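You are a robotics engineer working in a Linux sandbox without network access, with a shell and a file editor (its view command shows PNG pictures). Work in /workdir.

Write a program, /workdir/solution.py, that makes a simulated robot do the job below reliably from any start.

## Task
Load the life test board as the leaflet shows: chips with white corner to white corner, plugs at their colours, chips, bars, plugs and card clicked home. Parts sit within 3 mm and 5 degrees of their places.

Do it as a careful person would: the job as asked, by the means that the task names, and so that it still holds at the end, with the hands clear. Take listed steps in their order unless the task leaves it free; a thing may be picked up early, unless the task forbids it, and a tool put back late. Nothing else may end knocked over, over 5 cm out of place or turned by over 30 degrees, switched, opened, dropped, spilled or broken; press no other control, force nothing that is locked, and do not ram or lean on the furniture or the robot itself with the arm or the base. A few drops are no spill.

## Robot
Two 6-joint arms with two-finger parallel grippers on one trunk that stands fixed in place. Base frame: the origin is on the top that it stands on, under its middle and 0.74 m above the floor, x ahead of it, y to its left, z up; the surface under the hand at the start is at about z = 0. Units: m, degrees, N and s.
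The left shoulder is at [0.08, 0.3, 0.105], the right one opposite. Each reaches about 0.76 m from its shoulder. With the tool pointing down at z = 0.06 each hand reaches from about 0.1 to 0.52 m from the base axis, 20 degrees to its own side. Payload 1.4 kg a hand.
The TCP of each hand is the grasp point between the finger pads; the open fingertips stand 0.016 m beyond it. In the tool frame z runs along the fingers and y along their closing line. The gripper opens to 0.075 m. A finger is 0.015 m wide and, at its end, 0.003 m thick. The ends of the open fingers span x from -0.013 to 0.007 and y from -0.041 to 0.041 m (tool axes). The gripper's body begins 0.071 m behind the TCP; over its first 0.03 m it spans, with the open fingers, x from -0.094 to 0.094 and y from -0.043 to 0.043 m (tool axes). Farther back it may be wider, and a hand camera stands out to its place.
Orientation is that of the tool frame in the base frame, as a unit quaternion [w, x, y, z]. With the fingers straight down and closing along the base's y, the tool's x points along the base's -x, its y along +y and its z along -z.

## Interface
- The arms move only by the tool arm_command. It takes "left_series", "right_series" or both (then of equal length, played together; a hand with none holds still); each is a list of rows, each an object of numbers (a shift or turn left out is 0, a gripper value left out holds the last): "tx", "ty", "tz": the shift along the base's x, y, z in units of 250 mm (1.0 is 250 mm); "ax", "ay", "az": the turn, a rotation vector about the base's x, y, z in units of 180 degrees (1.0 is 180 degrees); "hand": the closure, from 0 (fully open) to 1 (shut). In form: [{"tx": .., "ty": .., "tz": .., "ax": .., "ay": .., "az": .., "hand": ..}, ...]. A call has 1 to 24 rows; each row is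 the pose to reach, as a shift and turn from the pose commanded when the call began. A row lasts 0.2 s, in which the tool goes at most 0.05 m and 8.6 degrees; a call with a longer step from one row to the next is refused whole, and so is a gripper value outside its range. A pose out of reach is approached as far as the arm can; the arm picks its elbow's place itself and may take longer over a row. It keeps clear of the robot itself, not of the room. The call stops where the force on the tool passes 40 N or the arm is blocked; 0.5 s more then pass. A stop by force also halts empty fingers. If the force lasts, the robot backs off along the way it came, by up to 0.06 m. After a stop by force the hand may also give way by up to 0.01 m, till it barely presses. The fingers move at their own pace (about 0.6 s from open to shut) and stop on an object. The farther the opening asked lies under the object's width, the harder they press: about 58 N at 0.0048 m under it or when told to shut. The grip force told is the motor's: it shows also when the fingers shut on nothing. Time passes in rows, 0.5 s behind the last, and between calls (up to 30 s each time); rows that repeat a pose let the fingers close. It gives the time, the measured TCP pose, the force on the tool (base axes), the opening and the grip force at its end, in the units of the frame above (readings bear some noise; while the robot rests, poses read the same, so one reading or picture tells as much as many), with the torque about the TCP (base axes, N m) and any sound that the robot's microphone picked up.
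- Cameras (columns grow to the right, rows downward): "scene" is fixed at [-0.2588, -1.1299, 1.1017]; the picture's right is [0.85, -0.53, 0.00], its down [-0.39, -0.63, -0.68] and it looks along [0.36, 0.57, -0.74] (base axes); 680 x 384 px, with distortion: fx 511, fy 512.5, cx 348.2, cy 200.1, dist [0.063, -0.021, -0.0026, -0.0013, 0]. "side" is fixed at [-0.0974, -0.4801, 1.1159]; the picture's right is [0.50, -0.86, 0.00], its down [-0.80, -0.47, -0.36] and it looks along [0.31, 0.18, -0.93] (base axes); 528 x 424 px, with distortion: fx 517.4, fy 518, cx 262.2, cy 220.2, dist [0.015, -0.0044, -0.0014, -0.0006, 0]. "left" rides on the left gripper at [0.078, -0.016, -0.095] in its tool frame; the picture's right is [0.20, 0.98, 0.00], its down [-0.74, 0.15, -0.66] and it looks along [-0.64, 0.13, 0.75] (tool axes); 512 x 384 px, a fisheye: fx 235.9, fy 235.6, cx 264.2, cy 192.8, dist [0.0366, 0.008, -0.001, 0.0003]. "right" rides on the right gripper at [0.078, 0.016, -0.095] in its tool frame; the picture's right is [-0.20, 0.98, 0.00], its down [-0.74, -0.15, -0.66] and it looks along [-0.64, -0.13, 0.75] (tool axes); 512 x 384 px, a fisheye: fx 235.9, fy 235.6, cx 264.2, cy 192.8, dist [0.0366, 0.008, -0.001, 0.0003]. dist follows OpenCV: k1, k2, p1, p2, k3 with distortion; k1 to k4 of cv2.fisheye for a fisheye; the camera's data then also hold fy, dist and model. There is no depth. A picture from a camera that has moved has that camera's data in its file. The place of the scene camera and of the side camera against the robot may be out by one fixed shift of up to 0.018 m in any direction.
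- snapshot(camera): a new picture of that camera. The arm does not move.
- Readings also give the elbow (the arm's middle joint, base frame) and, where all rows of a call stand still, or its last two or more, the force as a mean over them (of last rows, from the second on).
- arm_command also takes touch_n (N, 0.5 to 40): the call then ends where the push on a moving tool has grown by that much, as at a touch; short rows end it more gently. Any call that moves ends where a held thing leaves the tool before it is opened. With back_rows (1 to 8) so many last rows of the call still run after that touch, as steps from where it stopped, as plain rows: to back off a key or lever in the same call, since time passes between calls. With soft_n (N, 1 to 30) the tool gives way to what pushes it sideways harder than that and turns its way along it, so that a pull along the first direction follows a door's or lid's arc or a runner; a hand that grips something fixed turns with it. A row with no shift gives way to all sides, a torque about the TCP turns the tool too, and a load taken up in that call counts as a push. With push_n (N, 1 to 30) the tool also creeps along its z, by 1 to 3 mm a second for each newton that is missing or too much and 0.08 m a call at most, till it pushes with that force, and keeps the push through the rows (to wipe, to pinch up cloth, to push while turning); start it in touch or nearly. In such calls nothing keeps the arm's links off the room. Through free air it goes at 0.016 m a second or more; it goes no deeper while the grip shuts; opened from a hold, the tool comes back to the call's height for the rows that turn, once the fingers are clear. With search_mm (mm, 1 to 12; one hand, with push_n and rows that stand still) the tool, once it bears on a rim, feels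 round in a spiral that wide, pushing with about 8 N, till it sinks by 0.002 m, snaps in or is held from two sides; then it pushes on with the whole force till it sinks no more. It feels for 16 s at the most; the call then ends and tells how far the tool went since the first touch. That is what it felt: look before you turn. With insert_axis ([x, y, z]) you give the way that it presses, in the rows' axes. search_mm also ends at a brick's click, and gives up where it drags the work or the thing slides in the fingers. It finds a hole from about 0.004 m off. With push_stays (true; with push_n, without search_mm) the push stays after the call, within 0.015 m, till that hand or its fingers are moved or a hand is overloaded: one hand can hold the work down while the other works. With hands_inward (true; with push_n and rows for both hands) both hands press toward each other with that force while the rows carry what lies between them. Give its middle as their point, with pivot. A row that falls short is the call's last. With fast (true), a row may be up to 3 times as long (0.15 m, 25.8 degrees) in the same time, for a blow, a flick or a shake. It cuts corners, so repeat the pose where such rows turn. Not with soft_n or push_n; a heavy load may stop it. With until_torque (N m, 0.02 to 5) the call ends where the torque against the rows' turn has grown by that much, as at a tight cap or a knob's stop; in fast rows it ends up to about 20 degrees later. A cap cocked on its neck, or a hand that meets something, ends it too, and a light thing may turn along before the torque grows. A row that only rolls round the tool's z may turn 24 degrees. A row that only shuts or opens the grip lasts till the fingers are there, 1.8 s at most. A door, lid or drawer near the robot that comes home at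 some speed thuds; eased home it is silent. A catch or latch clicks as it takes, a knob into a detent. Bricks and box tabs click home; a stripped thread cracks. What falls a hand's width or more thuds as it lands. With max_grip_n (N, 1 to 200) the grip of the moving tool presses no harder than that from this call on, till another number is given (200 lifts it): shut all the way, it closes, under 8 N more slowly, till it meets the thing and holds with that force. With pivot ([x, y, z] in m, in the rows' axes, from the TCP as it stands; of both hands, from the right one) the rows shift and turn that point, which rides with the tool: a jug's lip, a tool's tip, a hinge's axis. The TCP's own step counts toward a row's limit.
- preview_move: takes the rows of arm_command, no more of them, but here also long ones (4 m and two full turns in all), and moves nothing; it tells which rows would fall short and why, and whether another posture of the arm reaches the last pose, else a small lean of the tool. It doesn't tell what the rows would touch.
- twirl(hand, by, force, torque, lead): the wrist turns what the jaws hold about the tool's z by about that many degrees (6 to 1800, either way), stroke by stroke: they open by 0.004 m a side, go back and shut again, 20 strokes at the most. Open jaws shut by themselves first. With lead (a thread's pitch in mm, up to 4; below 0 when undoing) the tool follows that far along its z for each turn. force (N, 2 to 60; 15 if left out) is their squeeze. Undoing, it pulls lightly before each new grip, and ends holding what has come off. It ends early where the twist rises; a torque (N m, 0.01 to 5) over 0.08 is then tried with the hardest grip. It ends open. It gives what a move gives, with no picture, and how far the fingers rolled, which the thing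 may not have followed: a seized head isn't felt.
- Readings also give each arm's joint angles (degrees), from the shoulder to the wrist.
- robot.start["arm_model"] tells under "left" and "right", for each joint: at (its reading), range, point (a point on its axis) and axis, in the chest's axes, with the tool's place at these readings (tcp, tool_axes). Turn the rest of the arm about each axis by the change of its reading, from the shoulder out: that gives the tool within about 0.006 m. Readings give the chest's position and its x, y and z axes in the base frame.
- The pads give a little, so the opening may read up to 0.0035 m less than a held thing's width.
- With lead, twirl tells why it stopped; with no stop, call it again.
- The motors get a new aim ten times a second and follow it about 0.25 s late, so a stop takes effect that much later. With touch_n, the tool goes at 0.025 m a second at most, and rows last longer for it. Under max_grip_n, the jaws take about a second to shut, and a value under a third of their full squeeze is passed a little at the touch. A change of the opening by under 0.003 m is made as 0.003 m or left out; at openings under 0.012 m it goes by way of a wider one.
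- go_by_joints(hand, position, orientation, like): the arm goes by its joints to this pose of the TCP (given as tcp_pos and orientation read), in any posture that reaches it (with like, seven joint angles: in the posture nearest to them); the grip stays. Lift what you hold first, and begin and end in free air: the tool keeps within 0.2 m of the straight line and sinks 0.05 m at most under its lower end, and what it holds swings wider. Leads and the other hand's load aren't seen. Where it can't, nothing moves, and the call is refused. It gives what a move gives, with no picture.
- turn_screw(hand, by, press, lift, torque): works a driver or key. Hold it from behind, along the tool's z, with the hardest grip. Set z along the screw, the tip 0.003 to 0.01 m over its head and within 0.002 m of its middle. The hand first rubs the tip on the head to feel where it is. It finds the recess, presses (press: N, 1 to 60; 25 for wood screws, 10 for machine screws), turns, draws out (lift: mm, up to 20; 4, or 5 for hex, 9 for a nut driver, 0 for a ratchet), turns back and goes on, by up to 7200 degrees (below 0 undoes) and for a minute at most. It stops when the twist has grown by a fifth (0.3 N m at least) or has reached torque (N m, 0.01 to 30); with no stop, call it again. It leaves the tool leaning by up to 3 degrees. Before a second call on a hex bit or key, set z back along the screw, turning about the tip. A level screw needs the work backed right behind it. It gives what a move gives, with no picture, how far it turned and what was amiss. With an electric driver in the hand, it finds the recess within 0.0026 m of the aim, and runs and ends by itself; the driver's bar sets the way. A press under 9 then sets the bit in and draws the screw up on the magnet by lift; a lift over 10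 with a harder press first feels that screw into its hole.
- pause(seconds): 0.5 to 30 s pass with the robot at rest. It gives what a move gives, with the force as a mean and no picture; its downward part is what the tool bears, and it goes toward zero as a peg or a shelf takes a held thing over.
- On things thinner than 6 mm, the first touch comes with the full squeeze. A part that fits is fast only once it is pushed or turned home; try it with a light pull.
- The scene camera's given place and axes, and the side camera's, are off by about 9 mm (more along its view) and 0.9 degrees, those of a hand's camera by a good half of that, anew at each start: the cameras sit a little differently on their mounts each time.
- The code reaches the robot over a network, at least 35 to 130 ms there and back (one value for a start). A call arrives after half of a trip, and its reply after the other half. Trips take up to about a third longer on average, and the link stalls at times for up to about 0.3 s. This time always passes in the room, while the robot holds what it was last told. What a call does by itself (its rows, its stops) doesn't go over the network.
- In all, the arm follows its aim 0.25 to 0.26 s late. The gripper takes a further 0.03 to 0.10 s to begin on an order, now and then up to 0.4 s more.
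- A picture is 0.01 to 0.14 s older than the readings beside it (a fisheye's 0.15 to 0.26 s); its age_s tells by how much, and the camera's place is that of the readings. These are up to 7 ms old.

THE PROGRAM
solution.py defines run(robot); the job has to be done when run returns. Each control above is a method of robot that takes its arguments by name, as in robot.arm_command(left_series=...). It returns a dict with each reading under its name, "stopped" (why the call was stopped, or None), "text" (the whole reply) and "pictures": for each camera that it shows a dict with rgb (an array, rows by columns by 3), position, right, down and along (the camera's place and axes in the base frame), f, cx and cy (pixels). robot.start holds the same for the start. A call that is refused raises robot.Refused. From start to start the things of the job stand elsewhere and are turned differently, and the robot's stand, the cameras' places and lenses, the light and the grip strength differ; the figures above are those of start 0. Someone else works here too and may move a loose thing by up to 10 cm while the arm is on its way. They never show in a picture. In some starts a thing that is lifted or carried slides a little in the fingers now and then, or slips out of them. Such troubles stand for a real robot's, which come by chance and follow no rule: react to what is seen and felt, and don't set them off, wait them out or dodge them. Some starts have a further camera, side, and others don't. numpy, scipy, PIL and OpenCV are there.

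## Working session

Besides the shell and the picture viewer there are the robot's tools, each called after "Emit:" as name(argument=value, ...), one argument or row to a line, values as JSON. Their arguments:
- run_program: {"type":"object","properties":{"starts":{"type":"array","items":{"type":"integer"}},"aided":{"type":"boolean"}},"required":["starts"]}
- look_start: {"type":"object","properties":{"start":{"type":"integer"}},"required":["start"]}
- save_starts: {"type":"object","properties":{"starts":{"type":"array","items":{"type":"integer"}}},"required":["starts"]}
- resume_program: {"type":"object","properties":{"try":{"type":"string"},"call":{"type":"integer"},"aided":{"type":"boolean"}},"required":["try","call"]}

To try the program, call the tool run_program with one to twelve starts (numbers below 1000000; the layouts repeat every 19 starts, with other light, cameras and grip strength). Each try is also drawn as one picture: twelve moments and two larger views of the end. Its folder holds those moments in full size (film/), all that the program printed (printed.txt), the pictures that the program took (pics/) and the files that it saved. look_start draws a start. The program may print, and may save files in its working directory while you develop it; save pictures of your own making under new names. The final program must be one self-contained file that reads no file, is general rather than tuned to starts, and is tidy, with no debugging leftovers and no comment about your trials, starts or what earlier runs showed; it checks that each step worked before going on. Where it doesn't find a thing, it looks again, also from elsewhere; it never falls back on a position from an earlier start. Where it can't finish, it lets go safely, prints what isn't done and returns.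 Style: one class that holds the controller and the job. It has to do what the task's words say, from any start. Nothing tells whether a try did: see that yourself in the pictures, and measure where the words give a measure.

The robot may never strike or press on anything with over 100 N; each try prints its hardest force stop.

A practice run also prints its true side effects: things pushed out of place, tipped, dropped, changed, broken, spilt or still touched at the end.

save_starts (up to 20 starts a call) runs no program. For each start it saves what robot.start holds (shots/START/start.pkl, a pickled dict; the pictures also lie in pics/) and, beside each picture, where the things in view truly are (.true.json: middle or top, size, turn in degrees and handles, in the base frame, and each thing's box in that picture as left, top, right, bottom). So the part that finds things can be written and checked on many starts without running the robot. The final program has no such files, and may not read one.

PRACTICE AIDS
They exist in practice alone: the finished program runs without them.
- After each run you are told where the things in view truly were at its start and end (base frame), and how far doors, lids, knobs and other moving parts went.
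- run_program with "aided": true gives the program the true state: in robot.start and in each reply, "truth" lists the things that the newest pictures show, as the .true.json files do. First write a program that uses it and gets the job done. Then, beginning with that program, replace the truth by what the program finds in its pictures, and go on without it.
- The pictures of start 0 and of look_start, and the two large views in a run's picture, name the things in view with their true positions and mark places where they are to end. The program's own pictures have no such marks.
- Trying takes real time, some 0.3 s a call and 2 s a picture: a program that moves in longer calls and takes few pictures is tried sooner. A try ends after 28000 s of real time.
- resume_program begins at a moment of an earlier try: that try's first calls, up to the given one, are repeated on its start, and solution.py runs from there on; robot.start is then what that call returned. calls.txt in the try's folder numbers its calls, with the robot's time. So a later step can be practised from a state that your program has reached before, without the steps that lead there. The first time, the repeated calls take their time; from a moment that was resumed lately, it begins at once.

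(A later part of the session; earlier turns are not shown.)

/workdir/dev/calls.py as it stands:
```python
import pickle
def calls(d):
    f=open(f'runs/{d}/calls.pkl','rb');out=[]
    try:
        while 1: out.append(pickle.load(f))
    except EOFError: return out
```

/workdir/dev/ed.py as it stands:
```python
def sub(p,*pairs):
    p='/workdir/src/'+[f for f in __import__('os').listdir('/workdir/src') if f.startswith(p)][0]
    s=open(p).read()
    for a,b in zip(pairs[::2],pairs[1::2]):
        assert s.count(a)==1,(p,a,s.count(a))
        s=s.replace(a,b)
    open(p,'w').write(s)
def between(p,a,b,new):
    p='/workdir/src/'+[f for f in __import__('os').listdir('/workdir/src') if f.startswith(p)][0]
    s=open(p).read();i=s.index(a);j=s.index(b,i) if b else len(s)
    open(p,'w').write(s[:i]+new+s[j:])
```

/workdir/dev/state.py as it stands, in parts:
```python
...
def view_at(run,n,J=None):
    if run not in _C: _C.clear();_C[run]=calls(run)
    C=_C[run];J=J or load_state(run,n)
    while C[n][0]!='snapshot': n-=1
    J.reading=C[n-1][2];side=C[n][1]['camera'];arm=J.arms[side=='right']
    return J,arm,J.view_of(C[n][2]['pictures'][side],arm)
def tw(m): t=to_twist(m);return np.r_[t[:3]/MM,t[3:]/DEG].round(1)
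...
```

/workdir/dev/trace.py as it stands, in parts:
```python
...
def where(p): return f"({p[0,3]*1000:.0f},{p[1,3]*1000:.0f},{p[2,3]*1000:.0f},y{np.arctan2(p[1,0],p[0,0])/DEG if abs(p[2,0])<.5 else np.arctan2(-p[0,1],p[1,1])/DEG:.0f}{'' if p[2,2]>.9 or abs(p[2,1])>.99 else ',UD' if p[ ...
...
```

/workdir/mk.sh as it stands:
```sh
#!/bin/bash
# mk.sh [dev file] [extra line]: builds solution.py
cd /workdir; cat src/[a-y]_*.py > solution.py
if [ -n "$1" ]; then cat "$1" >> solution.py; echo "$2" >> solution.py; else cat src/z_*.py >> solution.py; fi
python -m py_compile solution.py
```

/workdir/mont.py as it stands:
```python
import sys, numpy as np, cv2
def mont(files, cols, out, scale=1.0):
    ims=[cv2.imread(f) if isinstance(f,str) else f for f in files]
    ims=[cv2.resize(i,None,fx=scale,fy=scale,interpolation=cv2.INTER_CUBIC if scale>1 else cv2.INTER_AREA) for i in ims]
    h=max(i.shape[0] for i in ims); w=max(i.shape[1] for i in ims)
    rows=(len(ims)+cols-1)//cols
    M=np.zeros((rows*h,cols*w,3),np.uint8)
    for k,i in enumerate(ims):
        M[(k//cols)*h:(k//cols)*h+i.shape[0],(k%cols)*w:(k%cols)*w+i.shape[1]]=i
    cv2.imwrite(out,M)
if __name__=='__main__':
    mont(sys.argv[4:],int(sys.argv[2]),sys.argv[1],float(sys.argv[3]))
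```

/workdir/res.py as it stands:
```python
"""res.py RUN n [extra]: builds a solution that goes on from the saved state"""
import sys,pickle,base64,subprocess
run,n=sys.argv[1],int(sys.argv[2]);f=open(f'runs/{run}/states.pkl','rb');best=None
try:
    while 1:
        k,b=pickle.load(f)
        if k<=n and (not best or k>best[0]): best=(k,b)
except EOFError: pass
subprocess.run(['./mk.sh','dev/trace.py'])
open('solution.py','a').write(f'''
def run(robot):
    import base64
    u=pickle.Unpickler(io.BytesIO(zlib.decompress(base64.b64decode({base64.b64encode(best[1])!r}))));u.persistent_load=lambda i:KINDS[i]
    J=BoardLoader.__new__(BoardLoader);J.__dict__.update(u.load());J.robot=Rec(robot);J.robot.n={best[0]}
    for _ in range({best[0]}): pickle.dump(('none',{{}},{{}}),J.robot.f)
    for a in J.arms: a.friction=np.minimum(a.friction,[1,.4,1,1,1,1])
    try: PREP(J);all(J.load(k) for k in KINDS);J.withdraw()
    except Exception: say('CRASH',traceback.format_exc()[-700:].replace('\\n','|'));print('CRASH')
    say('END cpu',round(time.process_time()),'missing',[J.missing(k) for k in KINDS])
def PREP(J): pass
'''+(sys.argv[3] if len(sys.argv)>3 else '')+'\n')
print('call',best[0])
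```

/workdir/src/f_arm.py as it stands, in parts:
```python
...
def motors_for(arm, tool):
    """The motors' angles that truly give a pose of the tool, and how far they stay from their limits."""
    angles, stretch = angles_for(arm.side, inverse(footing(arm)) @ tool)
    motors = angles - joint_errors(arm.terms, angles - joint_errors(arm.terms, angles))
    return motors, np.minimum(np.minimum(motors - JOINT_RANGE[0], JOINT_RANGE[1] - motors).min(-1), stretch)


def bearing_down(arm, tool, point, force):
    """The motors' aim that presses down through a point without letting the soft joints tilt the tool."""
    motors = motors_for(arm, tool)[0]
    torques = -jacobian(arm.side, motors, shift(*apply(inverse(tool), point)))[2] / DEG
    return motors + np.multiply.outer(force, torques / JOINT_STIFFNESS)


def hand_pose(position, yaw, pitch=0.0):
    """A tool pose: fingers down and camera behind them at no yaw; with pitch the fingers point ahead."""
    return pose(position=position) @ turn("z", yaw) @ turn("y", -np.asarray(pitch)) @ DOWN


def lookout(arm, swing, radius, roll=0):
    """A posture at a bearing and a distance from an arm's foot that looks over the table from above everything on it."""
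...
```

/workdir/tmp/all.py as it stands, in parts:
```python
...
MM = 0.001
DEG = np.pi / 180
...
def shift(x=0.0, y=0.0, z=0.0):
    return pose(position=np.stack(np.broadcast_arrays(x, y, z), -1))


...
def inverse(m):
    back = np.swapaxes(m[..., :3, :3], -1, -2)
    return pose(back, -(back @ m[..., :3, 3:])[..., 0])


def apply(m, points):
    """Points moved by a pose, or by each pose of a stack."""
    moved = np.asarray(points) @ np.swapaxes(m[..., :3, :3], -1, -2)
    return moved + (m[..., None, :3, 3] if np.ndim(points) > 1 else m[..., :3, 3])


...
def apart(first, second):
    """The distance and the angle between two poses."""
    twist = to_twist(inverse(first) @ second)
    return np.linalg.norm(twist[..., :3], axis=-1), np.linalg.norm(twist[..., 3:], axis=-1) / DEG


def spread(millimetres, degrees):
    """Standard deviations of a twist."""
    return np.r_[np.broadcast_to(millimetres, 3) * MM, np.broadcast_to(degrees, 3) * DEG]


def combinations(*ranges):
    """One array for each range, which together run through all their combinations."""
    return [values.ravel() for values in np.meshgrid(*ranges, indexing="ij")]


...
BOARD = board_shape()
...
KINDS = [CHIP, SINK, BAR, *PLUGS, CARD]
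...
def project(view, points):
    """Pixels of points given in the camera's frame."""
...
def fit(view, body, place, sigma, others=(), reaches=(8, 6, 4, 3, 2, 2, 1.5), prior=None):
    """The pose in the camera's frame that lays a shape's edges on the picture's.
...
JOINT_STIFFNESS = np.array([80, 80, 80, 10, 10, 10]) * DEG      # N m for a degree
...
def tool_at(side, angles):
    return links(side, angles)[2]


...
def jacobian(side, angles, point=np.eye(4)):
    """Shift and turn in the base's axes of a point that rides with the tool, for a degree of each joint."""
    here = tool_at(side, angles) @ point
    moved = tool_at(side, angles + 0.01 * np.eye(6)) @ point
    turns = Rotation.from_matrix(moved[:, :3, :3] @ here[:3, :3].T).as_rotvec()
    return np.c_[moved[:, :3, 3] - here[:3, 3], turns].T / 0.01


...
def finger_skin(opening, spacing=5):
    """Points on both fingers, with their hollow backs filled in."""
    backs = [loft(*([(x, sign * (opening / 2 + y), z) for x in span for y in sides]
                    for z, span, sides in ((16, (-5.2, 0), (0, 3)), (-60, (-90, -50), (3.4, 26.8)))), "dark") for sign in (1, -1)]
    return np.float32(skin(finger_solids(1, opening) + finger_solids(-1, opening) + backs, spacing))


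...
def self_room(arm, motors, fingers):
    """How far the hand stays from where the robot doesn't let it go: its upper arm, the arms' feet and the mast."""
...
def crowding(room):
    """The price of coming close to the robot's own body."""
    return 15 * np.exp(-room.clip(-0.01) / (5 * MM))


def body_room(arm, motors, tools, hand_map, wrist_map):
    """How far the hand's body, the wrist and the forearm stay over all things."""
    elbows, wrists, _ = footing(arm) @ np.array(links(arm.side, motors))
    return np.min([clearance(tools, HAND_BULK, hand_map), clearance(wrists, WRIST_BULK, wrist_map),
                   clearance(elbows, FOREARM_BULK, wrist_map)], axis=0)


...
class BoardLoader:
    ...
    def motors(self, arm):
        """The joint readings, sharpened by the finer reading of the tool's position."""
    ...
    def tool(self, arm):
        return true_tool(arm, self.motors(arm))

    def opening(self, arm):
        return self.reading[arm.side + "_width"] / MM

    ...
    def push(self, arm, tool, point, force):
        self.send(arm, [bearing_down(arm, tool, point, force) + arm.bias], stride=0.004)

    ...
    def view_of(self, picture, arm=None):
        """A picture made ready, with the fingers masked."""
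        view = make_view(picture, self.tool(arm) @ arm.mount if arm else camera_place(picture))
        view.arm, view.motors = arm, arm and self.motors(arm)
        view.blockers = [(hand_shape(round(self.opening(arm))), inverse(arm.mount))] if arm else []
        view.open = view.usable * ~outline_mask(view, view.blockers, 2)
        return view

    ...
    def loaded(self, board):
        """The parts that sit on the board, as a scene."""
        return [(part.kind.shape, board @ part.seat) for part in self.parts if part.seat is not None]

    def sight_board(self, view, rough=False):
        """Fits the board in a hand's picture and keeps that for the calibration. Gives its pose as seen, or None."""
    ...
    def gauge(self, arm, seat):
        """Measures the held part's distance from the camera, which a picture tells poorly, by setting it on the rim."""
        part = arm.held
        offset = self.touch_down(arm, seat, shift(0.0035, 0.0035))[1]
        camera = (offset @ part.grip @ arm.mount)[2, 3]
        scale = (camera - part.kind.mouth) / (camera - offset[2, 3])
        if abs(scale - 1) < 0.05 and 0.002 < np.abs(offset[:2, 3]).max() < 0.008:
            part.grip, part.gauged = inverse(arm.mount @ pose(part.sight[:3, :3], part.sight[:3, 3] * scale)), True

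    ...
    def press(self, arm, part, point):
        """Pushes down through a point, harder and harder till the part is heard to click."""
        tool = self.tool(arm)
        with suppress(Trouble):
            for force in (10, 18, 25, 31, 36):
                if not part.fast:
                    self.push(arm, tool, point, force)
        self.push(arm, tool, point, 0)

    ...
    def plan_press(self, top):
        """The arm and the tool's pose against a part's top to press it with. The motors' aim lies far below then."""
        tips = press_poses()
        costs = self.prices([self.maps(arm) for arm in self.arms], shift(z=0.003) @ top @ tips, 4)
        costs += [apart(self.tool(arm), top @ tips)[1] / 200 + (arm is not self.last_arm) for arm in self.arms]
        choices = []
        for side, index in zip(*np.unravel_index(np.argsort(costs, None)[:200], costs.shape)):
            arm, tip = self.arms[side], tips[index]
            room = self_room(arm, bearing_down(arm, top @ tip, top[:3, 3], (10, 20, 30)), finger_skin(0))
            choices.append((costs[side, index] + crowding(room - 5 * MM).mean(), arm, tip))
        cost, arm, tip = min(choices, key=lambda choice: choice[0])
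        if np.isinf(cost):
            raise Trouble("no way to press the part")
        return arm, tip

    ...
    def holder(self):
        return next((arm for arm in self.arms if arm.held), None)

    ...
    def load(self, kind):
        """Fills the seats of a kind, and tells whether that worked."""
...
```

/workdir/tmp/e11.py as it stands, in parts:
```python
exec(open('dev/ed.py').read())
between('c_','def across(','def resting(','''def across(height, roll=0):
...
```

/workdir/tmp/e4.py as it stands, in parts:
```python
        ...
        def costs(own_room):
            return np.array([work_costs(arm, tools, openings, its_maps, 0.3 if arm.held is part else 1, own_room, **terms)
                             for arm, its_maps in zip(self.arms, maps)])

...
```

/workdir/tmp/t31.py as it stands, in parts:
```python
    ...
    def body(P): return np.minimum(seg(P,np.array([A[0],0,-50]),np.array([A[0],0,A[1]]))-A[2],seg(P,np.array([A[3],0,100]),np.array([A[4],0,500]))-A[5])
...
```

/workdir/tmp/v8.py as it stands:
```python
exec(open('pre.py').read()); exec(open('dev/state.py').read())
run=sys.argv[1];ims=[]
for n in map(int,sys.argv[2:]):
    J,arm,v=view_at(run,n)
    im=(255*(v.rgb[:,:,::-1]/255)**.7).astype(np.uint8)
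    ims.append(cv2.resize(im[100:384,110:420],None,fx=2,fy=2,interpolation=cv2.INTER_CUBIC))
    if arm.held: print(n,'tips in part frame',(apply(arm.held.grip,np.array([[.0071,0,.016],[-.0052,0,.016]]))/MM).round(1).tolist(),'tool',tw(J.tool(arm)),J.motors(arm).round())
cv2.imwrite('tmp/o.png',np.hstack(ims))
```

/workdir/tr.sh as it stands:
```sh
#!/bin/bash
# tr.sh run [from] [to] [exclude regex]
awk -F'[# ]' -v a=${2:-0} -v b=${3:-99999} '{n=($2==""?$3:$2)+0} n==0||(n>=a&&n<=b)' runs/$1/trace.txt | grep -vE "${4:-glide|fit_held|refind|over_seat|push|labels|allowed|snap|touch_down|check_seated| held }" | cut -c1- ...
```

```bash
cd /workdir && cat > tmp/z3.py <<'E'
exec(open('pre.py').read()); exec(open('dev/state.py').read())
D=pickle.load(open('tmp/held.pkl','rb'))
def st(b):
    u=pickle.Unpickler(io.BytesIO(zlib.decompress(b)));u.persistent_load=lambda i:KINDS[i]
    J=BoardLoader.__new__(BoardLoader);J.__dict__.update(u.load());return J
kinds=eval(sys.argv[1])
def old(v,part,sigma,O): return fit(v,part.kind.shape,part.sight,sigma,O,prior=part.first_sight)
def two(v,part,sigma,O): return max((fit(v,part.kind.shape,part.sight,sigma,O,r,prior=part.first_sight) for r in ((8,6,4,3,2,2,1.5),(2,2,2,1.5))),key=lambda f:f.count*f.matched)
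def three(v,part,sigma,O): return max((fit(v,part.kind.shape,s,sigma,O,r,prior=part.first_sight) for s,r in ((part.sight,(8,6,4,3,2,2,1.5)),(part.sight,(2,2,2,1.5)),(part.first_sight,(2,2,2,2,2,1.5)))),key=lambda f:f.count*f.matched)
def three_m(v,part,sigma,O): return max((fit(v,part.kind.shape,s,sigma,O,r,prior=part.first_sight) for s,r in ((part.sight,(8,6,4,3,2,2,1.5)),(part.sight,(2,2,2,1.5)),(part.first_sight,(2,2,2,2,2,1.5)))),key=lambda f:f.matched)
M=[old,two,three,three_m];R=[]
for d in D:
    if d['kind'] not in kinds: continue
    J=st(d['state']);arm=J.holder();part=arm.held;s0=part.sight;V=[]
    for n,r,p in d['shots']:
        J.reading=r;v=J.view_of(p,arm);B=J.sight_board(v)
        if B is None: continue
        b=inverse(v.place)@B;V.append((v,[(BOARD,b)]+J.loaded(b)))
    closing=np.abs(part.grip[:3,1])>.7;sigma=spread(np.where(closing,.5,2),np.where(closing,1.5,1));rows=[]
    for m in M:
        part.sight=s0;row=[]
        for v,O in V:
            f=m(v,part,sigma,O);part.sight=f.place;row.append([*project(v,f.place[:3,3]),np.linalg.norm(f.place[:3,3])/MM,f.matched])
        rows.append(row)
    rows=np.array(rows);med=np.median(rows.reshape(-1,4),0);dev=np.linalg.norm(rows[...,:2]-med[:2],axis=-1)
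    R.append(np.r_[dev.max(1),dev.mean(1),rows[...,3].mean(1)])
    if dev.max()>1.5 and len(sys.argv)>2: print(d['run'],d['n0'],*[x.round(1) for x in dev])
R=np.array(R);print(R.mean(0).reshape(3,-1),(R[:,:len(M)]>2).sum(0))
E
time python tmp/z3.py [6] v
```

```text
034_start118 782 [0.1 0.3 0.  0.  0.1 0.1] [0.1 0.4 0.  0.  0.1 0.1] [0.1 0.4 0.  0.  0.1 0.1] [0.1 0.4 0.  0.  0.1 2.9]
036_start153 736 [3.1 0.1 0.1 0.2 0.5 0.3] [0.4 0.1 0.1 0.2 0.6 0.3] [0.4 0.1 0.1 1.3 0.6 0.3] [0.4 0.1 0.1 1.3 0.6 0.3]
036_start157 982 [0.1 0.2 0.5 0.1] [0.2 2.1 0.6 0.1] [0.2 2.1 0.6 0.1] [0.1 2.1 0.6 0.1]
036_start158 852 [0.4 0.3 0.  0.4] [0.4 0.  0.  0.5] [0.3 0.6 0.  1.6] [0.3 0.6 0.  1.6]
036_start162 715 [0.9 1.  0.3 0.6] [0.9 1.2 1.1 0.8] [0.7 0.3 0.5 2.3] [0.7 0.3 0.5 2.3]
036_start164 874 [0.2 1.9 2.  0.1 0.2 0.5] [0.9 2.  1.9 0.1 2.5 0.2] [2.3 2.  2.  0.1 2.7 1.7] [0.9 2.  1.9 0.1 2.3 1.7]
036_start164 1017 [0.7 0.1 3.3 0.4 2.4 0.2] [2.6 0.2 0.3 0.3 2.9 0.2] [0.4 0.1 0.1 0.4 2.9 0.2] [0.4 0.1 0.1 0.4 2.9 0.2]
036_start164 1152 [0.2 0.4 0.  0.7 0.4 0.7] [0.2 0.4 3.4 0.7 2.3 0.7] [0.7 0.4 2.8 0.7 3.3 0.7] [0.2 0.4 3.6 0.7 3.3 0.7]
[[1.079 1.214 1.429 1.591]
 [0.479 0.537 0.597 0.623]
 [0.719 0.738 0.75  0.753]] [2 4 5 6]
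real	0m32.017s
user	0m44.525s
sys	0m0.508s
```

```bash
cd /workdir && cat > tmp/z4.py <<'E'
import glob,re,numpy as np
from collections import defaultdict
R=defaultdict(list)
for f in sorted(glob.glob('runs/03[1-9]*/trace.txt')+glob.glob('runs/0[4-9]*/trace.txt')):
    L=[l for l in open(f) if re.search('touch_down| plan |snap',l)]
    for i,l in enumerate(L):
        if 'RIM' in l:
            v=np.array(re.findall(r'\[(.*?)\]',l)[-1].split(),float);n=0
            for m in L[i+1:]:
                if 'touch_down' in m and 'RIM' not in m: n+=1
                else: break
            k=l.split()[3];k='plug' if k in('white','yellow','red') else k
            R[k].append((np.linalg.norm(v[3:]),n,v[2]))
for k,v in R.items():
    v=np.array(v);print(k,len(v),'regauged',(v[:,1]==0).sum())
    v=v[v[:,1]>0]
    for a,b in((0,1),(1,2),(2,3),(3,99)):
        m=(v[:,0]>=a)&(v[:,0]<b);print('  tilt',a,b,m.sum(),np.sort(v[m,1]).astype(int).tolist()[-12:],v[m,1].mean().round(1) if m.any() else '')
E
python tmp/z4.py
```

```text
chip 52 regauged 0
  tilt 0 1 46 [2, 2, 2, 2, 2, 2, 2, 3, 3, 3, 3, 15] 1.7
  tilt 1 2 6 [1, 1, 1, 2, 3, 3] 1.8
  tilt 2 3 0 [] 
  tilt 3 99 0 [] 
plug 54 regauged 1
  tilt 0 1 44 [2, 2, 2, 3, 3, 3, 3, 3, 3, 4, 4, 7] 2.0
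  tilt 1 2 6 [1, 1, 2, 3, 3, 15] 4.2
  tilt 2 3 0 [] 
  tilt 3 99 3 [1, 4, 4] 3.0
pattern 16 regauged 0
  tilt 0 1 10 [1, 1, 1, 1, 1, 1, 1, 2, 2, 2] 1.3
  tilt 1 2 4 [1, 1, 1, 3] 1.5
  tilt 2 3 0 [] 
  tilt 3 99 2 [15, 15] 15.0
```

```bash
cd /workdir && cp -r src bak/src_j && python - <<'E'
exec(open('dev/ed.py').read())
sub('p_','''if abs(scale - 1) < 0.05 and 0.002 < np.abs(offset[:2, 3]).max() < 0.008:''','''if abs(scale - 1) < 0.05 and 0.002 < np.abs(offset[:2, 3]).max() < 0.008 and apart(offset, np.eye(4))[1] < 2.5:''')
E
python sum.py 034_start147:700:1000 034_start148:600:1000 | cut -c1-600; W=140 ./tr.sh 034_start147 800 900 "glide|refind|over_seat|labels|allowed|fit_held" | grep -B3 -A12 "robot's body" | head -40
```

```text
== 034_start147
p-0.9 p-1.5 {#715 athe arm would meet the robot's body; short by} {#730 athe arm would meet the robot's body; short by} [#732 a pose is out of reach <send] {#745 athe arm would meet the robot's body; short by} [#749 the part doesn't click <make_fast] {#756 athe arm would meet the robot's body; short by} [#760 the part doesn't click <make_fast] [#763 the part doesn't sit in its seat <check_seated] 
#764 red(139,280,26,y-90) 39.7R >TR50 
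#788 red(260,-70,0,y-150) 17.0R >TR36 
#812 red(190,-35,0,y-120) 17.9L >TL9 
#840 red(260,-70,0,y150) 19.6R >TR35 
#867 red(225,0,0,y30) 18.9R >SR36 rim0.1 p-0.2 p-0.5 p-1.8 {#922 athe arm would meet the robot's body; short by} {#935 athe arm would meet the robot's body; short by} [#939 the part doesn't click <make_fast] {#946 athe arm would meet the robot's body; short by} [#950 the part doesn't click <make_fast] [#953 the part doesn't sit in its seat <check_seated] 
END cpu 177 MB 348 missing [0, 0, 0, 0, 0, 1, 1]
== 034_start148
#601 yellow(190,-35,0,y-150) 2.6L >SL9 rim-0.2 p-3. *snap 
#648 red(-18,-132,7,y155) 30.2L [#652 the part isn't where it was <refind] 
#653 red(-97,-163,7,y168) 40.3R >TR12 
#683 red(221,-92,7,y18) 27.9R >TR56 
#706 red(190,-70,0,y120) 12.2R >SR36 rim-0. p0.1 p-0.1 p0.3 p0.2 p-0.1 p-0.1 p-0.1 p-0.1 p-0.1 p-0.1 p-0.1 p-0.1 p-0.2 p-0.3 p-0.2 [#854 the part doesn't enter its seat <enter] >TR36 
#864 red(190,-70,0,y30) 15.4R >SR35 rim-0. p0. p-1.8 {#911 athe arm would meet the robot's body; short by} [#934 the part doesn't click <make_fast] *snap 
#946 pattern(293,-22,4,y89) 1.7L >SL1 rim0. p-3.7 *snap 
END cpu 178 MB 373 missing [0, 0, 0, 0, 0, 0, 0]
```

```bash
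cd /workdir && W=200 ./tr.sh 034_start147 708 720 "refind|over_seat|labels|allowed|fit_held"; W=200 ./tr.sh 034_start148 904 915 "refind|over_seat|labels|allowed|fit_held"; cat > tmp/z5.py <<'E'
exec(open('pre.py').read()); exec(open('dev/state.py').read())
for run,n in (('034_start147',713),('034_start148',909)):
    J,arm,v=view_at(run,n);tool=J.tool(arm);motors=J.motors(arm);point=(tool@inverse(arm.held.grip))[:3,3]
    print(motors.round(),point,arm.held.width,tw(tool))
    Jc=jacobian(arm.side,motors,shift(*apply(inverse(tool),point)))[:3]
    for F in (10,18,25,31,36):
        row=[]
        for sx,sy in ((0,0),(.05,0),(.1,0),(.15,0),(.2,0),(0,.1),(0,-.1),(0,.2)):
            aim=motors+F*np.array([sx,sy,-1])@Jc/DEG/JOINT_STIFFNESS+arm.bias
            row.append(self_room(arm,aim[None],finger_skin(round(J.opening(arm))))[0]/MM)
            if sx==sy==0: t=tw(tool_at(arm.side,aim))[:3],aim.round()
        print(F,np.round(row),*t)
E
python tmp/z5.py
```

```text
#708 t932 glide free off [0.4 1.7 1.] rot [0.2 -0.4 -0.1] F [0.2, 2.4, 1.1]
#709 t934 glide touch off [0.9 2.3 6.4] rot [0.1 -0.5 -0.1] F [-0.1, -0.6, 1.8]
#711 t935 touch_down red plug [0.8 -0.1 0.] [-1.7 0.4 -1.5 0.2 0.5 0.]
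#712 t936 glide touch off [-0.1 1.4 7.] rot [0.1 -0.5 -0.2] F [0.6, -1.7, 4.7]
 #715 arm_command {'right hand out of reach, approached as far as the arm can': "row 10 (row 10: the arm would meet the robot's body; short by 0.006 m and 1.0 degrees)"}
#718 t943 push 0N off [0.7 -0.1 0.2] F [-1.0, -0.8, -1.6]
#720 t946 glide touch off [-0.4 0.4 2.5] rot [0.1 -0.5 -0.1] F [0.6, -2.9, -0.6]
END cpu 177 MB 348 missing [0, 0, 0, 0, 0, 1, 1]
#904 t1145 glide touch off [0.6 1.7 6.] rot [0.3 -0.5 -0.1] F [1.0, 1.8, 3.9]
#906 t1146 touch_down red plug [-0.8 -0.7 0.] [1.5 -0.1 -1.8 -0.4 -0.5 0.1]
#907 t1147 glide touch off [-0.2 1. 7.] rot [0. -0.5 0.1] F [-0.4, -1.9, 2.0]
#910 t1152 push 10N off [-0.5 -1.4 -2.7] F [-0.3, 0.3, 6.8]
 #911 arm_command {'right hand out of reach, approached as far as the arm can': "row 13 (row 13: the arm would meet the robot's body; short by 0.004 m and 1.0 degrees)"}
#914 t1158 push 0N off [-0.7 0.2 -0.9] F [0.6, 6.1, 2.2]
END cpu 178 MB 373 missing [0, 0, 0, 0, 0, 0, 0]
[81. 49. 53. 40. 83. -6.] [0.139 0.281 0.025] 14 [ 139.2  273.3   57.3 -107.1  107.1   34.8]
10 [ 1.  5.  8. 10. 11.  2.  2.  2.] [126.2 238.2   4.1] [82. 53. 55. 47. 84. -6.]
18 [-6. -0.  4.  9. 14. -6. -6. -6.] [122.2 197.5 -39.1] [82. 57. 58. 52. 84. -6.]
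25 [-6. -1.  6. 13. 19. -6. -6. -6.] [118.2 159.  -69.6] [82. 60. 59. 57. 85. -6.]
31 [-7. -2.  6. 15. 23. -7. -6. -7.] [114.7 124.9 -90.1] [82. 62. 61. 62. 86. -6.]
36 [-6. -2.  8. 17. 25. -9.  5. -9.] [ 111.6   96.1 -103.3] [82. 64. 62. 65. 86. -6.]
[81. 51. 49. 45. 84. -6.] [0.141 0.281 0.023] 14 [ 140.9  274.3   55.9 -106.8  108.    33.3]
10 [12. 15. 17. 19. 21. 12. 12. 12.] [136.8 233.8   5.5] [81. 55. 52. 50. 84. -6.]
18 [ 4. 10. 14. 19. 24.  3.  4.  3.] [132.5 196.6 -35.7] [81. 58. 54. 55. 85. -6.]
25 [ 1.  9. 16. 22. 29.  1.  1.  1.] [128.2 161.4 -65.5] [81. 61. 56. 60. 85. -7.]
31 [-2.  7. 16. 25. 33. -2. -1. -1.] [124.4 130.  -86.1] [81. 63. 58. 64. 86. -7.]
36 [-4.  6. 16. 26. 35. -4.  2. -4.] [ 121.2  103.5 -100. ] [81. 65. 59. 67. 86. -7.]
```

```bash
cd /workdir && python - <<'E'
exec(open('dev/ed.py').read())
between('f_','def bearing_down','def hand_pose','')
sub('g_','''def body_room(''','''def bearing_down(arm, tool, point, force):
    """The motors' aim that presses down through a point without letting the soft joints tilt the tool, and its price.

    The push slants a little where that keeps the aim off the robot's own body.
    """
    motors, (x, y) = motors_for(arm, tool)[0], combinations(*[np.linspace(-0.2, 0.2, 5)] * 2)
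    torques = force * np.c_[x, y, 0 * x - 1] @ jacobian(arm.side, motors, shift(*apply(inverse(tool), point)))[:3] / DEG
    aims = motors + torques / JOINT_STIFFNESS
    prices = crowding(self_room(arm, aims, finger_skin(26, 12)) - 8 * MM) + 25 * np.hypot(x, y)
    return aims[prices.argmin()], prices.min()


def body_room(''')
sub('m_','bearing_down(arm, tool, point, force) + arm.bias','bearing_down(arm, tool, point, force)[0] + arm.bias')
sub('p_','''            room = self_room(arm, bearing_down(arm, top @ tip, top[:3, 3], (10, 20, 30)), finger_skin(0))
            choices.append((costs[side, index] + crowding(room - 5 * MM).mean(), arm, tip))
''','''            choices.append((costs[side, index] + bearing_down(arm, top @ tip, top[:3, 3], 18)[1], arm, tip))
''','''                if not part.fast:
                    self.push(arm, tool, point, force)''','''                if not part.fast and apart(tool, self.tool(arm))[0] < 0.012:
                    self.push(arm, tool, point, force)''','''harder and harder till the part is heard to click.''','''harder and harder till the part is heard to click or the tool slides off.''')
E
cat dev/ed.py; grep -n "def hand_pose" -B4 src/f_arm.py; python res.py 034_start147 680;  W=150 ./tr.sh 034_start147 640 700
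```

```text
def sub(p,*pairs):
    p='/workdir/src/'+[f for f in __import__('os').listdir('/workdir/src') if f.startswith(p)][0]
    s=open(p).read()
    for a,b in zip(pairs[::2],pairs[1::2]):
        assert s.count(a)==1,(p,a,s.count(a))
        s=s.replace(a,b)
    open(p,'w').write(s)
def between(p,a,b,new):
    p='/workdir/src/'+[f for f in __import__('os').listdir('/workdir/src') if f.startswith(p)][0]
    s=open(p).read();i=s.index(a);j=s.index(b,i) if b else len(s)
    open(p,'w').write(s[:i]+new+s[j:])
83-    motors = angles - joint_errors(arm.terms, angles - joint_errors(arm.terms, angles))
84-    return motors, np.minimum(np.minimum(motors - JOINT_RANGE[0], JOINT_RANGE[1] - motors).min(-1), stretch)
85-
86-
87:def hand_pose(position, yaw, pitch=0.0):
call 669
#640 t819 plan red plug (-66,-66,7,y26) price 33.1 right skew11 open38 w26 tilt 49>41 to (190,-70,0,y-120) spot
#668 t885 plan red plug (190,-70,0,y-120) price 12.2 right skew0 open32 w14 tilt 34>34 to (139,280,18,y-90) seat
END cpu 177 MB 348 missing [0, 0, 0, 0, 0, 1, 1]
```

```bash
cd /workdir && ./mk.sh dev/trace.py && cat tmp/y5.py | head -20 && python tmp/y5.py 2>&1 | tail -5
```

```text
exec(open('pre.py').read()); exec(open('dev/state.py').read())
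for run,n in (('034_start147',720),('034_start148',916),('031_start129',778),('031_start129',125),('034_start118',116)):
    J=load_state(run,n);part=[p for k in KINDS for p in J.unfastened(k)][0]
    top=part.place@shift(z=part.kind.skin[:, 2].max() + part.kind.catch);t=time.time()
    arm,tip=J.plan_press(top)
    print(run,arm.side,(top@tip)[:3,2],motors_for(arm,top@tip)[0].round(),(self_room(arm, bearing_down(arm, top @ tip, top[:3, 3], (0,10, 20, 30,36)), finger_skin(0))/MM).round(),time.time()-t)
                                                                                          ~~~~~~~~~~~~^^^^^^^^^^^^^^^^^^^^^^^^^^^^^^^^^^^^^^^^^^^^^^^
  File "/workdir/tmp/all.py", line 915, in bearing_down
    torques = force * np.c_[x, y, 0 * x - 1] @ jacobian(arm.side, motors, shift(*apply(inverse(tool), point)))[:3] / DEG
              ~~~~~~^~~~~~~~~~~~~~~~~~~~~~~~
ValueError: operands could not be broadcast together with shapes (5,) (25,3) 
```

```bash
cd /workdir && sed -i 's/,(self_room(arm, bearing_down.*$/,[round(bearing_down(arm,top@tip,top[:3,3],F)[1],1) for F in (10,18,25,36)],round(time.time()-t,1))/' tmp/y5.py && python tmp/y5.py 2>&1 | tail -5; grep -n "bearing_down" src/*.py; ./mk.sh dev/trace.py; ls runs | tail -3
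```

```text
034_start147 right [-0.258  0.611 -0.748] [76. 51. 49. 41. 64.  2.] [2.1, 2.4, 0.7, 0.2] 0.4
034_start148 right [-0.092  0.657 -0.748] [76. 45. 61. 34. 74. 15.] [3.8, 1.0, 0.2, 0.0] 0.3
031_start129 right [-0.124  0.604 -0.787] [77. 50. 49. 44. 74.  3.] [3.0, 1.5, 1.0, 0.5] 0.3
031_start129 left [ 0.07   0.121 -0.99 ] [-39.  -6. 128.  61.  82.  -6.] [0.1, 0.1, 0.0, 0.0] 0.4
034_start118 right [ 0.098 -0.099 -0.99 ] [ 20.  -6. 128.  57.  98. -26.] [0.0, 0.0, 0.0, 0.0] 0.4
src/g_map.py:100:def bearing_down(arm, tool, point, force):
src/m_control.py:160:        self.send(arm, [bearing_down(arm, tool, point, force)[0] + arm.bias], stride=0.004)
src/p_job.py:210:            choices.append((costs[side, index] + bearing_down(arm, top @ tip, top[:3, 3], 18)[1], arm, tip))
036_start161
036_start162
036_start164
```

Emit:
run_program(
  starts=[163,165,166,167,168,169],
)

```text
start 163: the program ran to its end; ended at 1088 s after 861 calls; force stops 0; side effects: none; picture: runs/037_start163/film.png
truly, at the start (base frame, m): heat sink middle [0.264, 0.476, 0.013], turned -95.0 degrees; heat sink middle [0.321, 0.673, 0.013], turned -119.0 degrees; heat sink middle [0.35, 0.358, 0.013], turned 3.0 degrees; ceramic chip middle [0.107, 0.595, 0.017], turned -80.0 degrees; clamp bar middle [0.214, -0.087, 0.006], turned -85.0 degrees; red load plug middle [0.013, -0.16, 0.007], turned -78.0 degrees; ceramic chip middle [0.12, 0.521, 0.017], turned -80.0 degrees; clamp bar middle [0.3, -0.166, 0.006], turned -99.0 degrees; yellow load plug middle [0.05, 0.138, 0.007], turned -96.0 degrees; ceramic chip middle [0.132, 0.447, 0.017], turned -80.0 degrees; clamp bar middle [0.248, -0.265, 0.006], turned -47.0 degrees; white load plug middle [0.057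, -0.088, 0.007], turned 32.0 degrees; pattern card middle [0.255, 0.003, 0.032], turned -72.0 degrees; board leaflet middle [0.525, 0.198, 0.133], turned -80.0 degrees; card block middle [0.255, 0.005, 0.007], turned -72.0 degrees; plug carrier middle [0.13, -0.085, 0.005], turned -90.0 degrees
truly, at the end (base frame, m): heat sink middle [0.206, 0.281, 0.045], turned -90.0 degrees; heat sink middle [0.205, 0.12, 0.045], turned 90.0 degrees; heat sink middle [0.205, 0.201, 0.045], turned 90.0 degrees; ceramic chip middle [0.206, 0.12, 0.028], turned -90.0 degrees; clamp bar middle [0.206, 0.28, 0.064], turned -90.0 degrees; red load plug middle [0.139, 0.28, 0.032], turned -90.0 degrees; ceramic chip middle [0.206, 0.28, 0.028], turned -90.0 degrees; clamp bar middle [0.206, 0.2, 0.064], turned -90.0 degrees; yellow load plug middle [0.14, 0.2, 0.032], turned -90.0 degrees; ceramic chip middle [0.206, 0.2, 0.028], turned -89.0 degrees; clamp bar middle [0.206, 0.12, 0.064], turned 90.0 degrees; white load plug middle [0.14, 0.12, 0.033], turned -90.0 degrees; pattern card middle [0.206, 0.065, 0.046], turned -90.0 degrees; chip stand middle [0.12, 0.521, 0.006], turned -80.0 degrees

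start 165: the program ran to its end; ended at 822 s after 680 calls; force stops 0; side effects: none; picture: runs/037_start165/film.png
truly, at the start (base frame, m): heat sink middle [0.304, 0.174, 0.013], turned -12.0 degrees; heat sink middle [0.338, 0.027, 0.013], turned -93.0 degrees; heat sink middle [0.355, -0.115, 0.013], turned -163.0 degrees; ceramic chip middle [0.117, 0.173, 0.017], turned -94.0 degrees; clamp bar middle [0.445, -0.366, 0.006], turned 160.0 degrees; red load plug middle [0.177, -0.529, 0.018], turned -51.0 degrees; ceramic chip middle [0.113, 0.098, 0.017], turned -94.0 degrees; clamp bar middle [0.394, -0.462, 0.006], turned 178.0 degrees; yellow load plug middle [0.203, -0.385, 0.007], turned 100.0 degrees; ceramic chip middle [0.108, 0.023, 0.017], turned -94.0 degrees; clamp bar middle [0.348, -0.56, 0.006], turned 80.0 degrees; white load plug middle [0.143, -0.486, 0.018], turned -51.0 degrees; pattern card middle [0.28, -0.396, 0.032], turned -108.0 degrees; card block middle [0.28, -0.394, 0.007], turned -108.0 degrees; plug carrier middle [0.143, -0.486, 0.005], turned -51.0 degrees; chip stand middle [0.113, 0.098, 0.006], turned -94.0 degrees
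truly, at the end (base frame, m): heat sink middle [0.257, -0.2, 0.045], turned -90.0 degrees; heat sink middle [0.256, -0.279, 0.045], turned -90.0 degrees; heat sink middle [0.257, -0.12, 0.045], turned -90.0 degrees; ceramic chip middle [0.256, -0.12, 0.028], turned -90.0 degrees; clamp bar middle [0.256, -0.28, 0.064], turned -90.0 degrees; red load plug middle [0.189, -0.12, 0.032], turned 90.0 degrees; ceramic chip middle [0.256, -0.28, 0.028], turned -90.0 degrees; clamp bar middle [0.256, -0.2, 0.064], turned -90.0 degrees; yellow load plug middle [0.189, -0.2, 0.032], turned -90.0 degrees; ceramic chip middle [0.256, -0.2, 0.028], turned -90.0 degrees; clamp bar middle [0.256, -0.12, 0.064], turned 90.0 degrees; white load plug middle [0.189, -0.28, 0.032], turned -90.0 degrees; pattern card middle [0.256, -0.334, 0.046], turned -90.0 degrees; plug carrier middle [0.142, -0.486, 0.005], turned -51.0 degrees

start 166: the program ran to its end; ended at 1783 s after 1327 calls; force stops 0; side effects: none; picture: runs/037_start166/film.png
truly, at the start (base frame, m): heat sink middle [0.442, 0.554, 0.013], turned -95.0 degrees; heat sink middle [-0.031, 0.502, 0.013], turned 80.0 degrees; heat sink middle [0.314, 0.401, 0.013], turned 141.0 degrees; ceramic chip middle [0.19, 0.605, 0.017], turned -96.0 degrees; clamp bar middle [0.315, -0.092, 0.006], turned -108.0 degrees; red load plug middle [-0.059, -0.082, 0.007], turned 26.0 degrees; ceramic chip middle [0.183, 0.53, 0.017], turned -96.0 degrees; clamp bar middle [0.225, -0.163, 0.006], turned 99.0 degrees; yellow load plug middle [0.062, 0.141, 0.007], turned 70.0 degrees; ceramic chip middle [0.175, 0.456, 0.017], turned -96.0 degrees; clamp bar middle [0.193, -0.262, 0.006], turned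 95.0 degrees; white load plug middle [0.025, -0.096, 0.007], turned -30.0 degrees; pattern card middle [0.3, -0.018, 0.032], turned -123.0 degrees; board leaflet middle [0.508, 0.107, 0.133], turned -83.0 degrees; chip stand middle [0.183, 0.53, 0.006], turned -96.0 degrees; card block middle [0.301, -0.017, 0.007], turned -123.0 degrees
truly, at the end (base frame, m): heat sink middle [0.207, 0.279, 0.045], turned -90.0 degrees; heat sink middle [0.205, 0.2, 0.045], turned -90.0 degrees; heat sink middle [0.207, 0.119, 0.045], turned 90.0 degrees; clamp bar middle [0.206, 0.28, 0.064], turned -90.0 degrees; red load plug middle [0.055, 0.032, 0.013], turned -48.0 degrees; clamp bar middle [0.206, 0.2, 0.064], turned -90.0 degrees; yellow load plug middle [0.14, 0.2, 0.032], turned -89.0 degrees; clamp bar middle [0.206, 0.12, 0.064], turned -90.0 degrees; white load plug middle [0.139, 0.12, 0.032], turned -90.0 degrees; pattern card middle [0.3, -0.018, 0.032], turned -123.0 degrees; chip stand middle [0.183, 0.53, 0.006], turned -96.0 degrees
Not done: 1 x red plug
Not done: 1 x pattern card

start 167: the program ran to its end; ended at 1179 s after 841 calls; force stops 0; side effects: none; picture: runs/037_start167/film.png
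truly, at the start (base frame, m): heat sink middle [0.38, 0.646, 0.013], turned -157.0 degrees; heat sink middle [0.324, 0.468, 0.013], turned -94.0 degrees; heat sink middle [0.008, 0.546, 0.013], turned 78.0 degrees; ceramic chip middle [0.152, 0.624, 0.017], turned -90.0 degrees; clamp bar middle [0.264, -0.074, 0.006], turned -96.0 degrees; red load plug middle [-0.014, -0.119, 0.007], turned 155.0 degrees; ceramic chip middle [0.152, 0.549, 0.017], turned -90.0 degrees; clamp bar middle [0.26, -0.144, 0.006], turned -62.0 degrees; yellow load plug middle [0.108, 0.004, 0.007], turned -91.0 degrees; ceramic chip middle [0.152, 0.474, 0.017], turned -90.0 degrees; clamp bar middle [0.28, -0.237, 0.006], turned -15.0 degrees; white load plug middle [0.176, 0.025, 0.007], turned 95.0 degrees; pattern card middle [0.292, -0.024, 0.032], turned -91.0 degrees; board leaflet middle [0.509, 0.078, 0.133], turned -77.0 degrees; card block middle [0.292, -0.023, 0.007], turned -91.0 degrees; chip stand middle [0.152, 0.549, 0.006], turned -90.0 degrees
truly, at the end (base frame, m): heat sink middle [0.205, 0.119, 0.045], turned 90.0 degrees; heat sink middle [0.206, 0.28, 0.045], turned -90.0 degrees; heat sink middle [0.206, 0.199, 0.045], turned -90.0 degrees; ceramic chip middle [0.206, 0.28, 0.028], turned -90.0 degrees; clamp bar middle [0.206, 0.2, 0.064], turned -90.0 degrees; red load plug middle [0.139, 0.28, 0.032], turned -90.0 degrees; ceramic chip middle [0.206, 0.12, 0.028], turned -90.0 degrees; clamp bar middle [0.206, 0.28, 0.064], turned -90.0 degrees; yellow load plug middle [0.139, 0.2, 0.032], turned -90.0 degrees; ceramic chip middle [0.206, 0.2, 0.028], turned -90.0 degrees; clamp bar middle [0.206, 0.12, 0.064], turned 90.0 degrees; white load plug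 middle [0.139, 0.12, 0.032], turned -89.0 degrees; pattern card middle [0.206, 0.065, 0.046], turned -90.0 degrees; chip stand middle [0.152, 0.549, 0.006], turned -90.0 degrees

start 168: the program ran to its end; ended at 1015 s after 769 calls; force stops 0; side effects: none; picture: runs/037_start168/film.png
truly, at the start (base frame, m): heat sink middle [0.36, 0.103, 0.013], turned -27.0 degrees; heat sink middle [0.098, 0.055, 0.013], turned 82.0 degrees; heat sink middle [0.409, -0.063, 0.013], turned 34.0 degrees; ceramic chip middle [0.169, -0.033, 0.017], turned -105.0 degrees; clamp bar middle [0.269, -0.616, 0.006], turned -65.0 degrees; red load plug middle [0.169, -0.782, 0.007], turned 109.0 degrees; ceramic chip middle [0.149, -0.105, 0.017], turned -105.0 degrees; clamp bar middle [0.243, -0.748, 0.006], turned -19.0 degrees; yellow load plug middle [0.072, -0.58, 0.007], turned -122.0 degrees; ceramic chip middle [0.13, -0.178, 0.017], turned -105.0 degrees; clamp bar middle [0.392, -0.813, 0.006], turned -141.0 degrees; white load plug middle [0.098, -0.652, 0.007], turned 115.0 degrees; pattern card middle [0.266, -0.542, 0.032], turned -102.0 degrees; board leaflet middle [0.524, -0.461, 0.133], turned -96.0 degrees; card block middle [0.266, -0.541, 0.007], turned -102.0 degrees; chip stand middle [0.149, -0.105, 0.006], turned -105.0 degrees
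truly, at the end (base frame, m): heat sink middle [0.256, -0.43, 0.045], turned -90.0 degrees; heat sink middle [0.257, -0.351, 0.045], turned 90.0 degrees; heat sink middle [0.256, -0.27, 0.045], turned -90.0 degrees; ceramic chip middle [0.256, -0.27, 0.028], turned -90.0 degrees; clamp bar middle [0.256, -0.27, 0.064], turned -90.0 degrees; red load plug middle [0.189, -0.27, 0.032], turned 89.0 degrees; ceramic chip middle [0.256, -0.43, 0.028], turned -90.0 degrees; clamp bar middle [0.256, -0.35, 0.064], turned 90.0 degrees; yellow load plug middle [0.189, -0.35, 0.033], turned -90.0 degrees; ceramic chip middle [0.256, -0.35, 0.028], turned -91.0 degrees; clamp bar middle [0.256, -0.43, 0.064], turned -90.0 degrees; white load plug middle [0.19, -0.43, 0.032], turned -90.0 degrees; pattern card middle [0.256, -0.484, 0.046], turned -90.0 degrees; plug carrier middle [0.18, -0.635, 0.005], turned -90.0 degrees; card block middle [0.266, -0.541, 0.007], turned -102.0 degrees

start 169: the program ran to its end; ended at 898 s after 713 calls; force stops 0; side effects: none; picture: runs/037_start169/film.png
truly, at the start (base frame, m): heat sink middle [0.32, 0.062, 0.013], turned 13.0 degrees; heat sink middle [0.43, -0.064, 0.013], turned -56.0 degrees; heat sink middle [0.298, -0.102, 0.013], turned 146.0 degrees; ceramic chip middle [0.136, 0.016, 0.017], turned -72.0 degrees; clamp bar middle [0.342, -0.633, 0.006], turned -94.0 degrees; red load plug middle [0.044, -0.604, 0.007], turned -136.0 degrees; ceramic chip middle [0.159, -0.055, 0.017], turned -72.0 degrees; clamp bar middle [0.319, -0.722, 0.006], turned -96.0 degrees; yellow load plug middle [0.189, -0.584, 0.018], turned -95.0 degrees; ceramic chip middle [0.183, -0.126, 0.017],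 turned -72.0 degrees; clamp bar middle [0.313, -0.811, 0.006], turned 85.0 degrees; white load plug middle [0.036, -0.657, 0.007], turned -66.0 degrees; pattern card middle [0.336, -0.575, 0.032], turned -66.0 degrees; board leaflet middle [0.564, -0.472, 0.133], turned -103.0 degrees; card block middle [0.335, -0.574, 0.007], turned -66.0 degrees; chip stand middle [0.159, -0.055, 0.006], turned -72.0 degrees
truly, at the end (base frame, m): heat sink middle [0.256, -0.35, 0.045], turned -90.0 degrees; heat sink middle [0.256, -0.27, 0.045], turned -90.0 degrees; heat sink middle [0.256, -0.43, 0.045], turned 90.0 degrees; ceramic chip middle [0.256, -0.43, 0.028], turned -90.0 degrees; clamp bar middle [0.256, -0.27, 0.064], turned -90.0 degrees; red load plug middle [0.189, -0.27, 0.032], turned -90.0 degrees; ceramic chip middle [0.256, -0.35, 0.028], turned -89.0 degrees; clamp bar middle [0.256, -0.35, 0.064], turned -90.0 degrees; yellow load plug middle [0.189, -0.35, 0.032], turned -90.0 degrees; ceramic chip middle [0.256, -0.27, 0.028], turned -90.0 degrees; clamp bar middle [0.256, -0.43, 0.064], turned 90.0 degrees; white load plug middle [0.189, -0.43, 0.032], turned 90.0 degrees; pattern card middle [0.256, -0.484, 0.046], turned -90.0 degrees; plug carrier middle [0.184, -0.638, 0.005], turned -95.0 degrees
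```

```bash
cd /workdir && cat > tro.sh <<'E'
#!/bin/bash
for d in runs/$1_*; do echo "$d: $(tail -1 $d/trace.txt)"; grep -h TROUBLE $d/trace.txt | sed -E 's/ TROUBLE Trouble\(.(.*).\) < load step/ \1 </' | cut -c1-80; done
E
chmod +x tro.sh; ./tro.sh 037; python sum.py 037_start166:500:1400 | cut -c1-500
```

```text
runs/037_start163: END cpu 131 MB 345 missing [0, 0, 0, 0, 0, 0, 0]
#240 the part isn't where it was < pick refind
runs/037_start165: END cpu 94 MB 347 missing [0, 0, 0, 0, 0, 0, 0]
runs/037_start166: END cpu 270 MB 355 missing [0, 0, 0, 0, 0, 1, 1]
#316 the move was stopped < pick rise glide send
#753 the move was stopped < put_down go_to travel send
runs/037_start167: END cpu 171 MB 435 missing [0, 0, 0, 0, 0, 0, 0]
#281 the part isn't where it was < pick refind
runs/037_start168: END cpu 177 MB 428 missing [0, 0, 0, 0, 0, 0, 0]
#626 the part needs another grip < pick
runs/037_start169: END cpu 108 MB 348 missing [0, 0, 0, 0, 0, 0, 0]
== 037_start166
p-5. *snap 
#509 clamp(316,-92,0,y71) 5.0L >SL7 p-6.9 *snap 
#547 white(33,-84,7,y-30) 16.8R >TR42 
#576 white(190,-70,0,y-120) 1.6L >SL1 rim-1.2 p-0.2 p-2.4 *snap 
#631 yellow(47,144,7,y70) 20.8L >TL5 
#657 yellow(188,13,7,y10) 16.8R >TR42 
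#684 yellow(190,-70,0,y-120) 2.7L >SL9 rim-1.2 p-2.8 *snap 
#732 red(-68,-69,7,y27) 33.1R >TR42 {#752 a'stopped in row 24 (right hand): the held thi} [#753 the move was stopped <send] 
#821 survey 
#821 red(65,22,13,y133,SIDE) infL 
#893 survey 
#893 red(64,22,13,y131,SIDE) infL 
#965 survey 
#965 red(64,21,13,y131,SIDE) infL 
#1037 survey 
#1037 red(63,21,13,y130,SIDE) infL 
#1109 survey 
#1109 red(64,20,13,y130,SIDE) infL 
#1181 survey 
#1181 red(64,20,13,y132,SIDE) infL 
#1253 survey 
#1253 red(64,21,13,y131,SIDE) infL 
#1325 survey 
END cpu 270 MB 355 missing [0, 0, 0, 0, 0, 1, 1]
```

```bash
cd /workdir && W=220 ./tr.sh 037_start166 732 756 "labels|allowed"; ls runs/037_start166/film; python tmp/v8.py 037_start166 749
```

```text
#732 t969 glide touch off [1.1 0.1 -0.2] rot [-0. -0. 0.] F [-0.1, -0.7, -1.3]
#732 t969 plan red plug (-68,-69,7,y27) price 33.1 right skew11 open38 w26 tilt 49>41 to (190,-70,0,y-120) spot
#740 t1006 refind moved 2.4 (-68,-67,8,y28) dz1.2 0.90
#741 t1007 glide free off [4.3 1. -2.2] rot [0.2 0.6 0.1] F [-1.0, -0.7, 2.0]
#742 t1008 glide free off [2.5 1.3 -1.5] rot [0.2 0.5 0.1] F [0.9, 0.0, 1.3]
#744 t1009 refind moved 2.0 (-68,-68,9,y28) dz1.8 0.82
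#745 t1010 glide free off [1.6 0.6 -1.2] rot [-0. 0.3 0.] F [-0.1, 1.6, 1.2]
#746 t1011 glide free off [1.6 0.4 -0.6] rot [-0.1 0. 0.1] F [0.2, -0.5, 0.6]
#747 t1012 glide touch off [1.1 0.4 -0.5] rot [-0.2 0.1 0.1] F [0.3, -0.9, 0.5]
#749 t1014 glide touch off [1.3 2.7 1.4] rot [-0. -0.5 0.4] F [0.2, -0.7, -1.6]
#751 t1015 fit_held [-0.4 -1.7 0.5 0.4 -1. -2.5] w25.8 m0.77
#751 t1015 plan red plug (-68,-68,7,y28) price 19.1 right held w26 tilt 48>42 to (190,-70,0,y-120) spot
 #752 arm_command {'stopped': 'stopped in row 24 (right hand): the held thing left the tool; the commanded pose is now the measured one', 'stopped in row 24 (right hand)': 'the held thing left the tool; the commanded pos
#753 TROUBLE Trouble('the move was stopped') < load step put_down go_to travel send
END cpu 270 MB 355 missing [0, 0, 0, 0, 0, 1, 1]
00_0s.png
01_48s.png
02_136s.png
03_213s.png
04_411s.png
05_613s.png
06_838s.png
07_1035s.png
08_1302s.png
09_1490s.png
10_1767s.png
11_1783s.png
```

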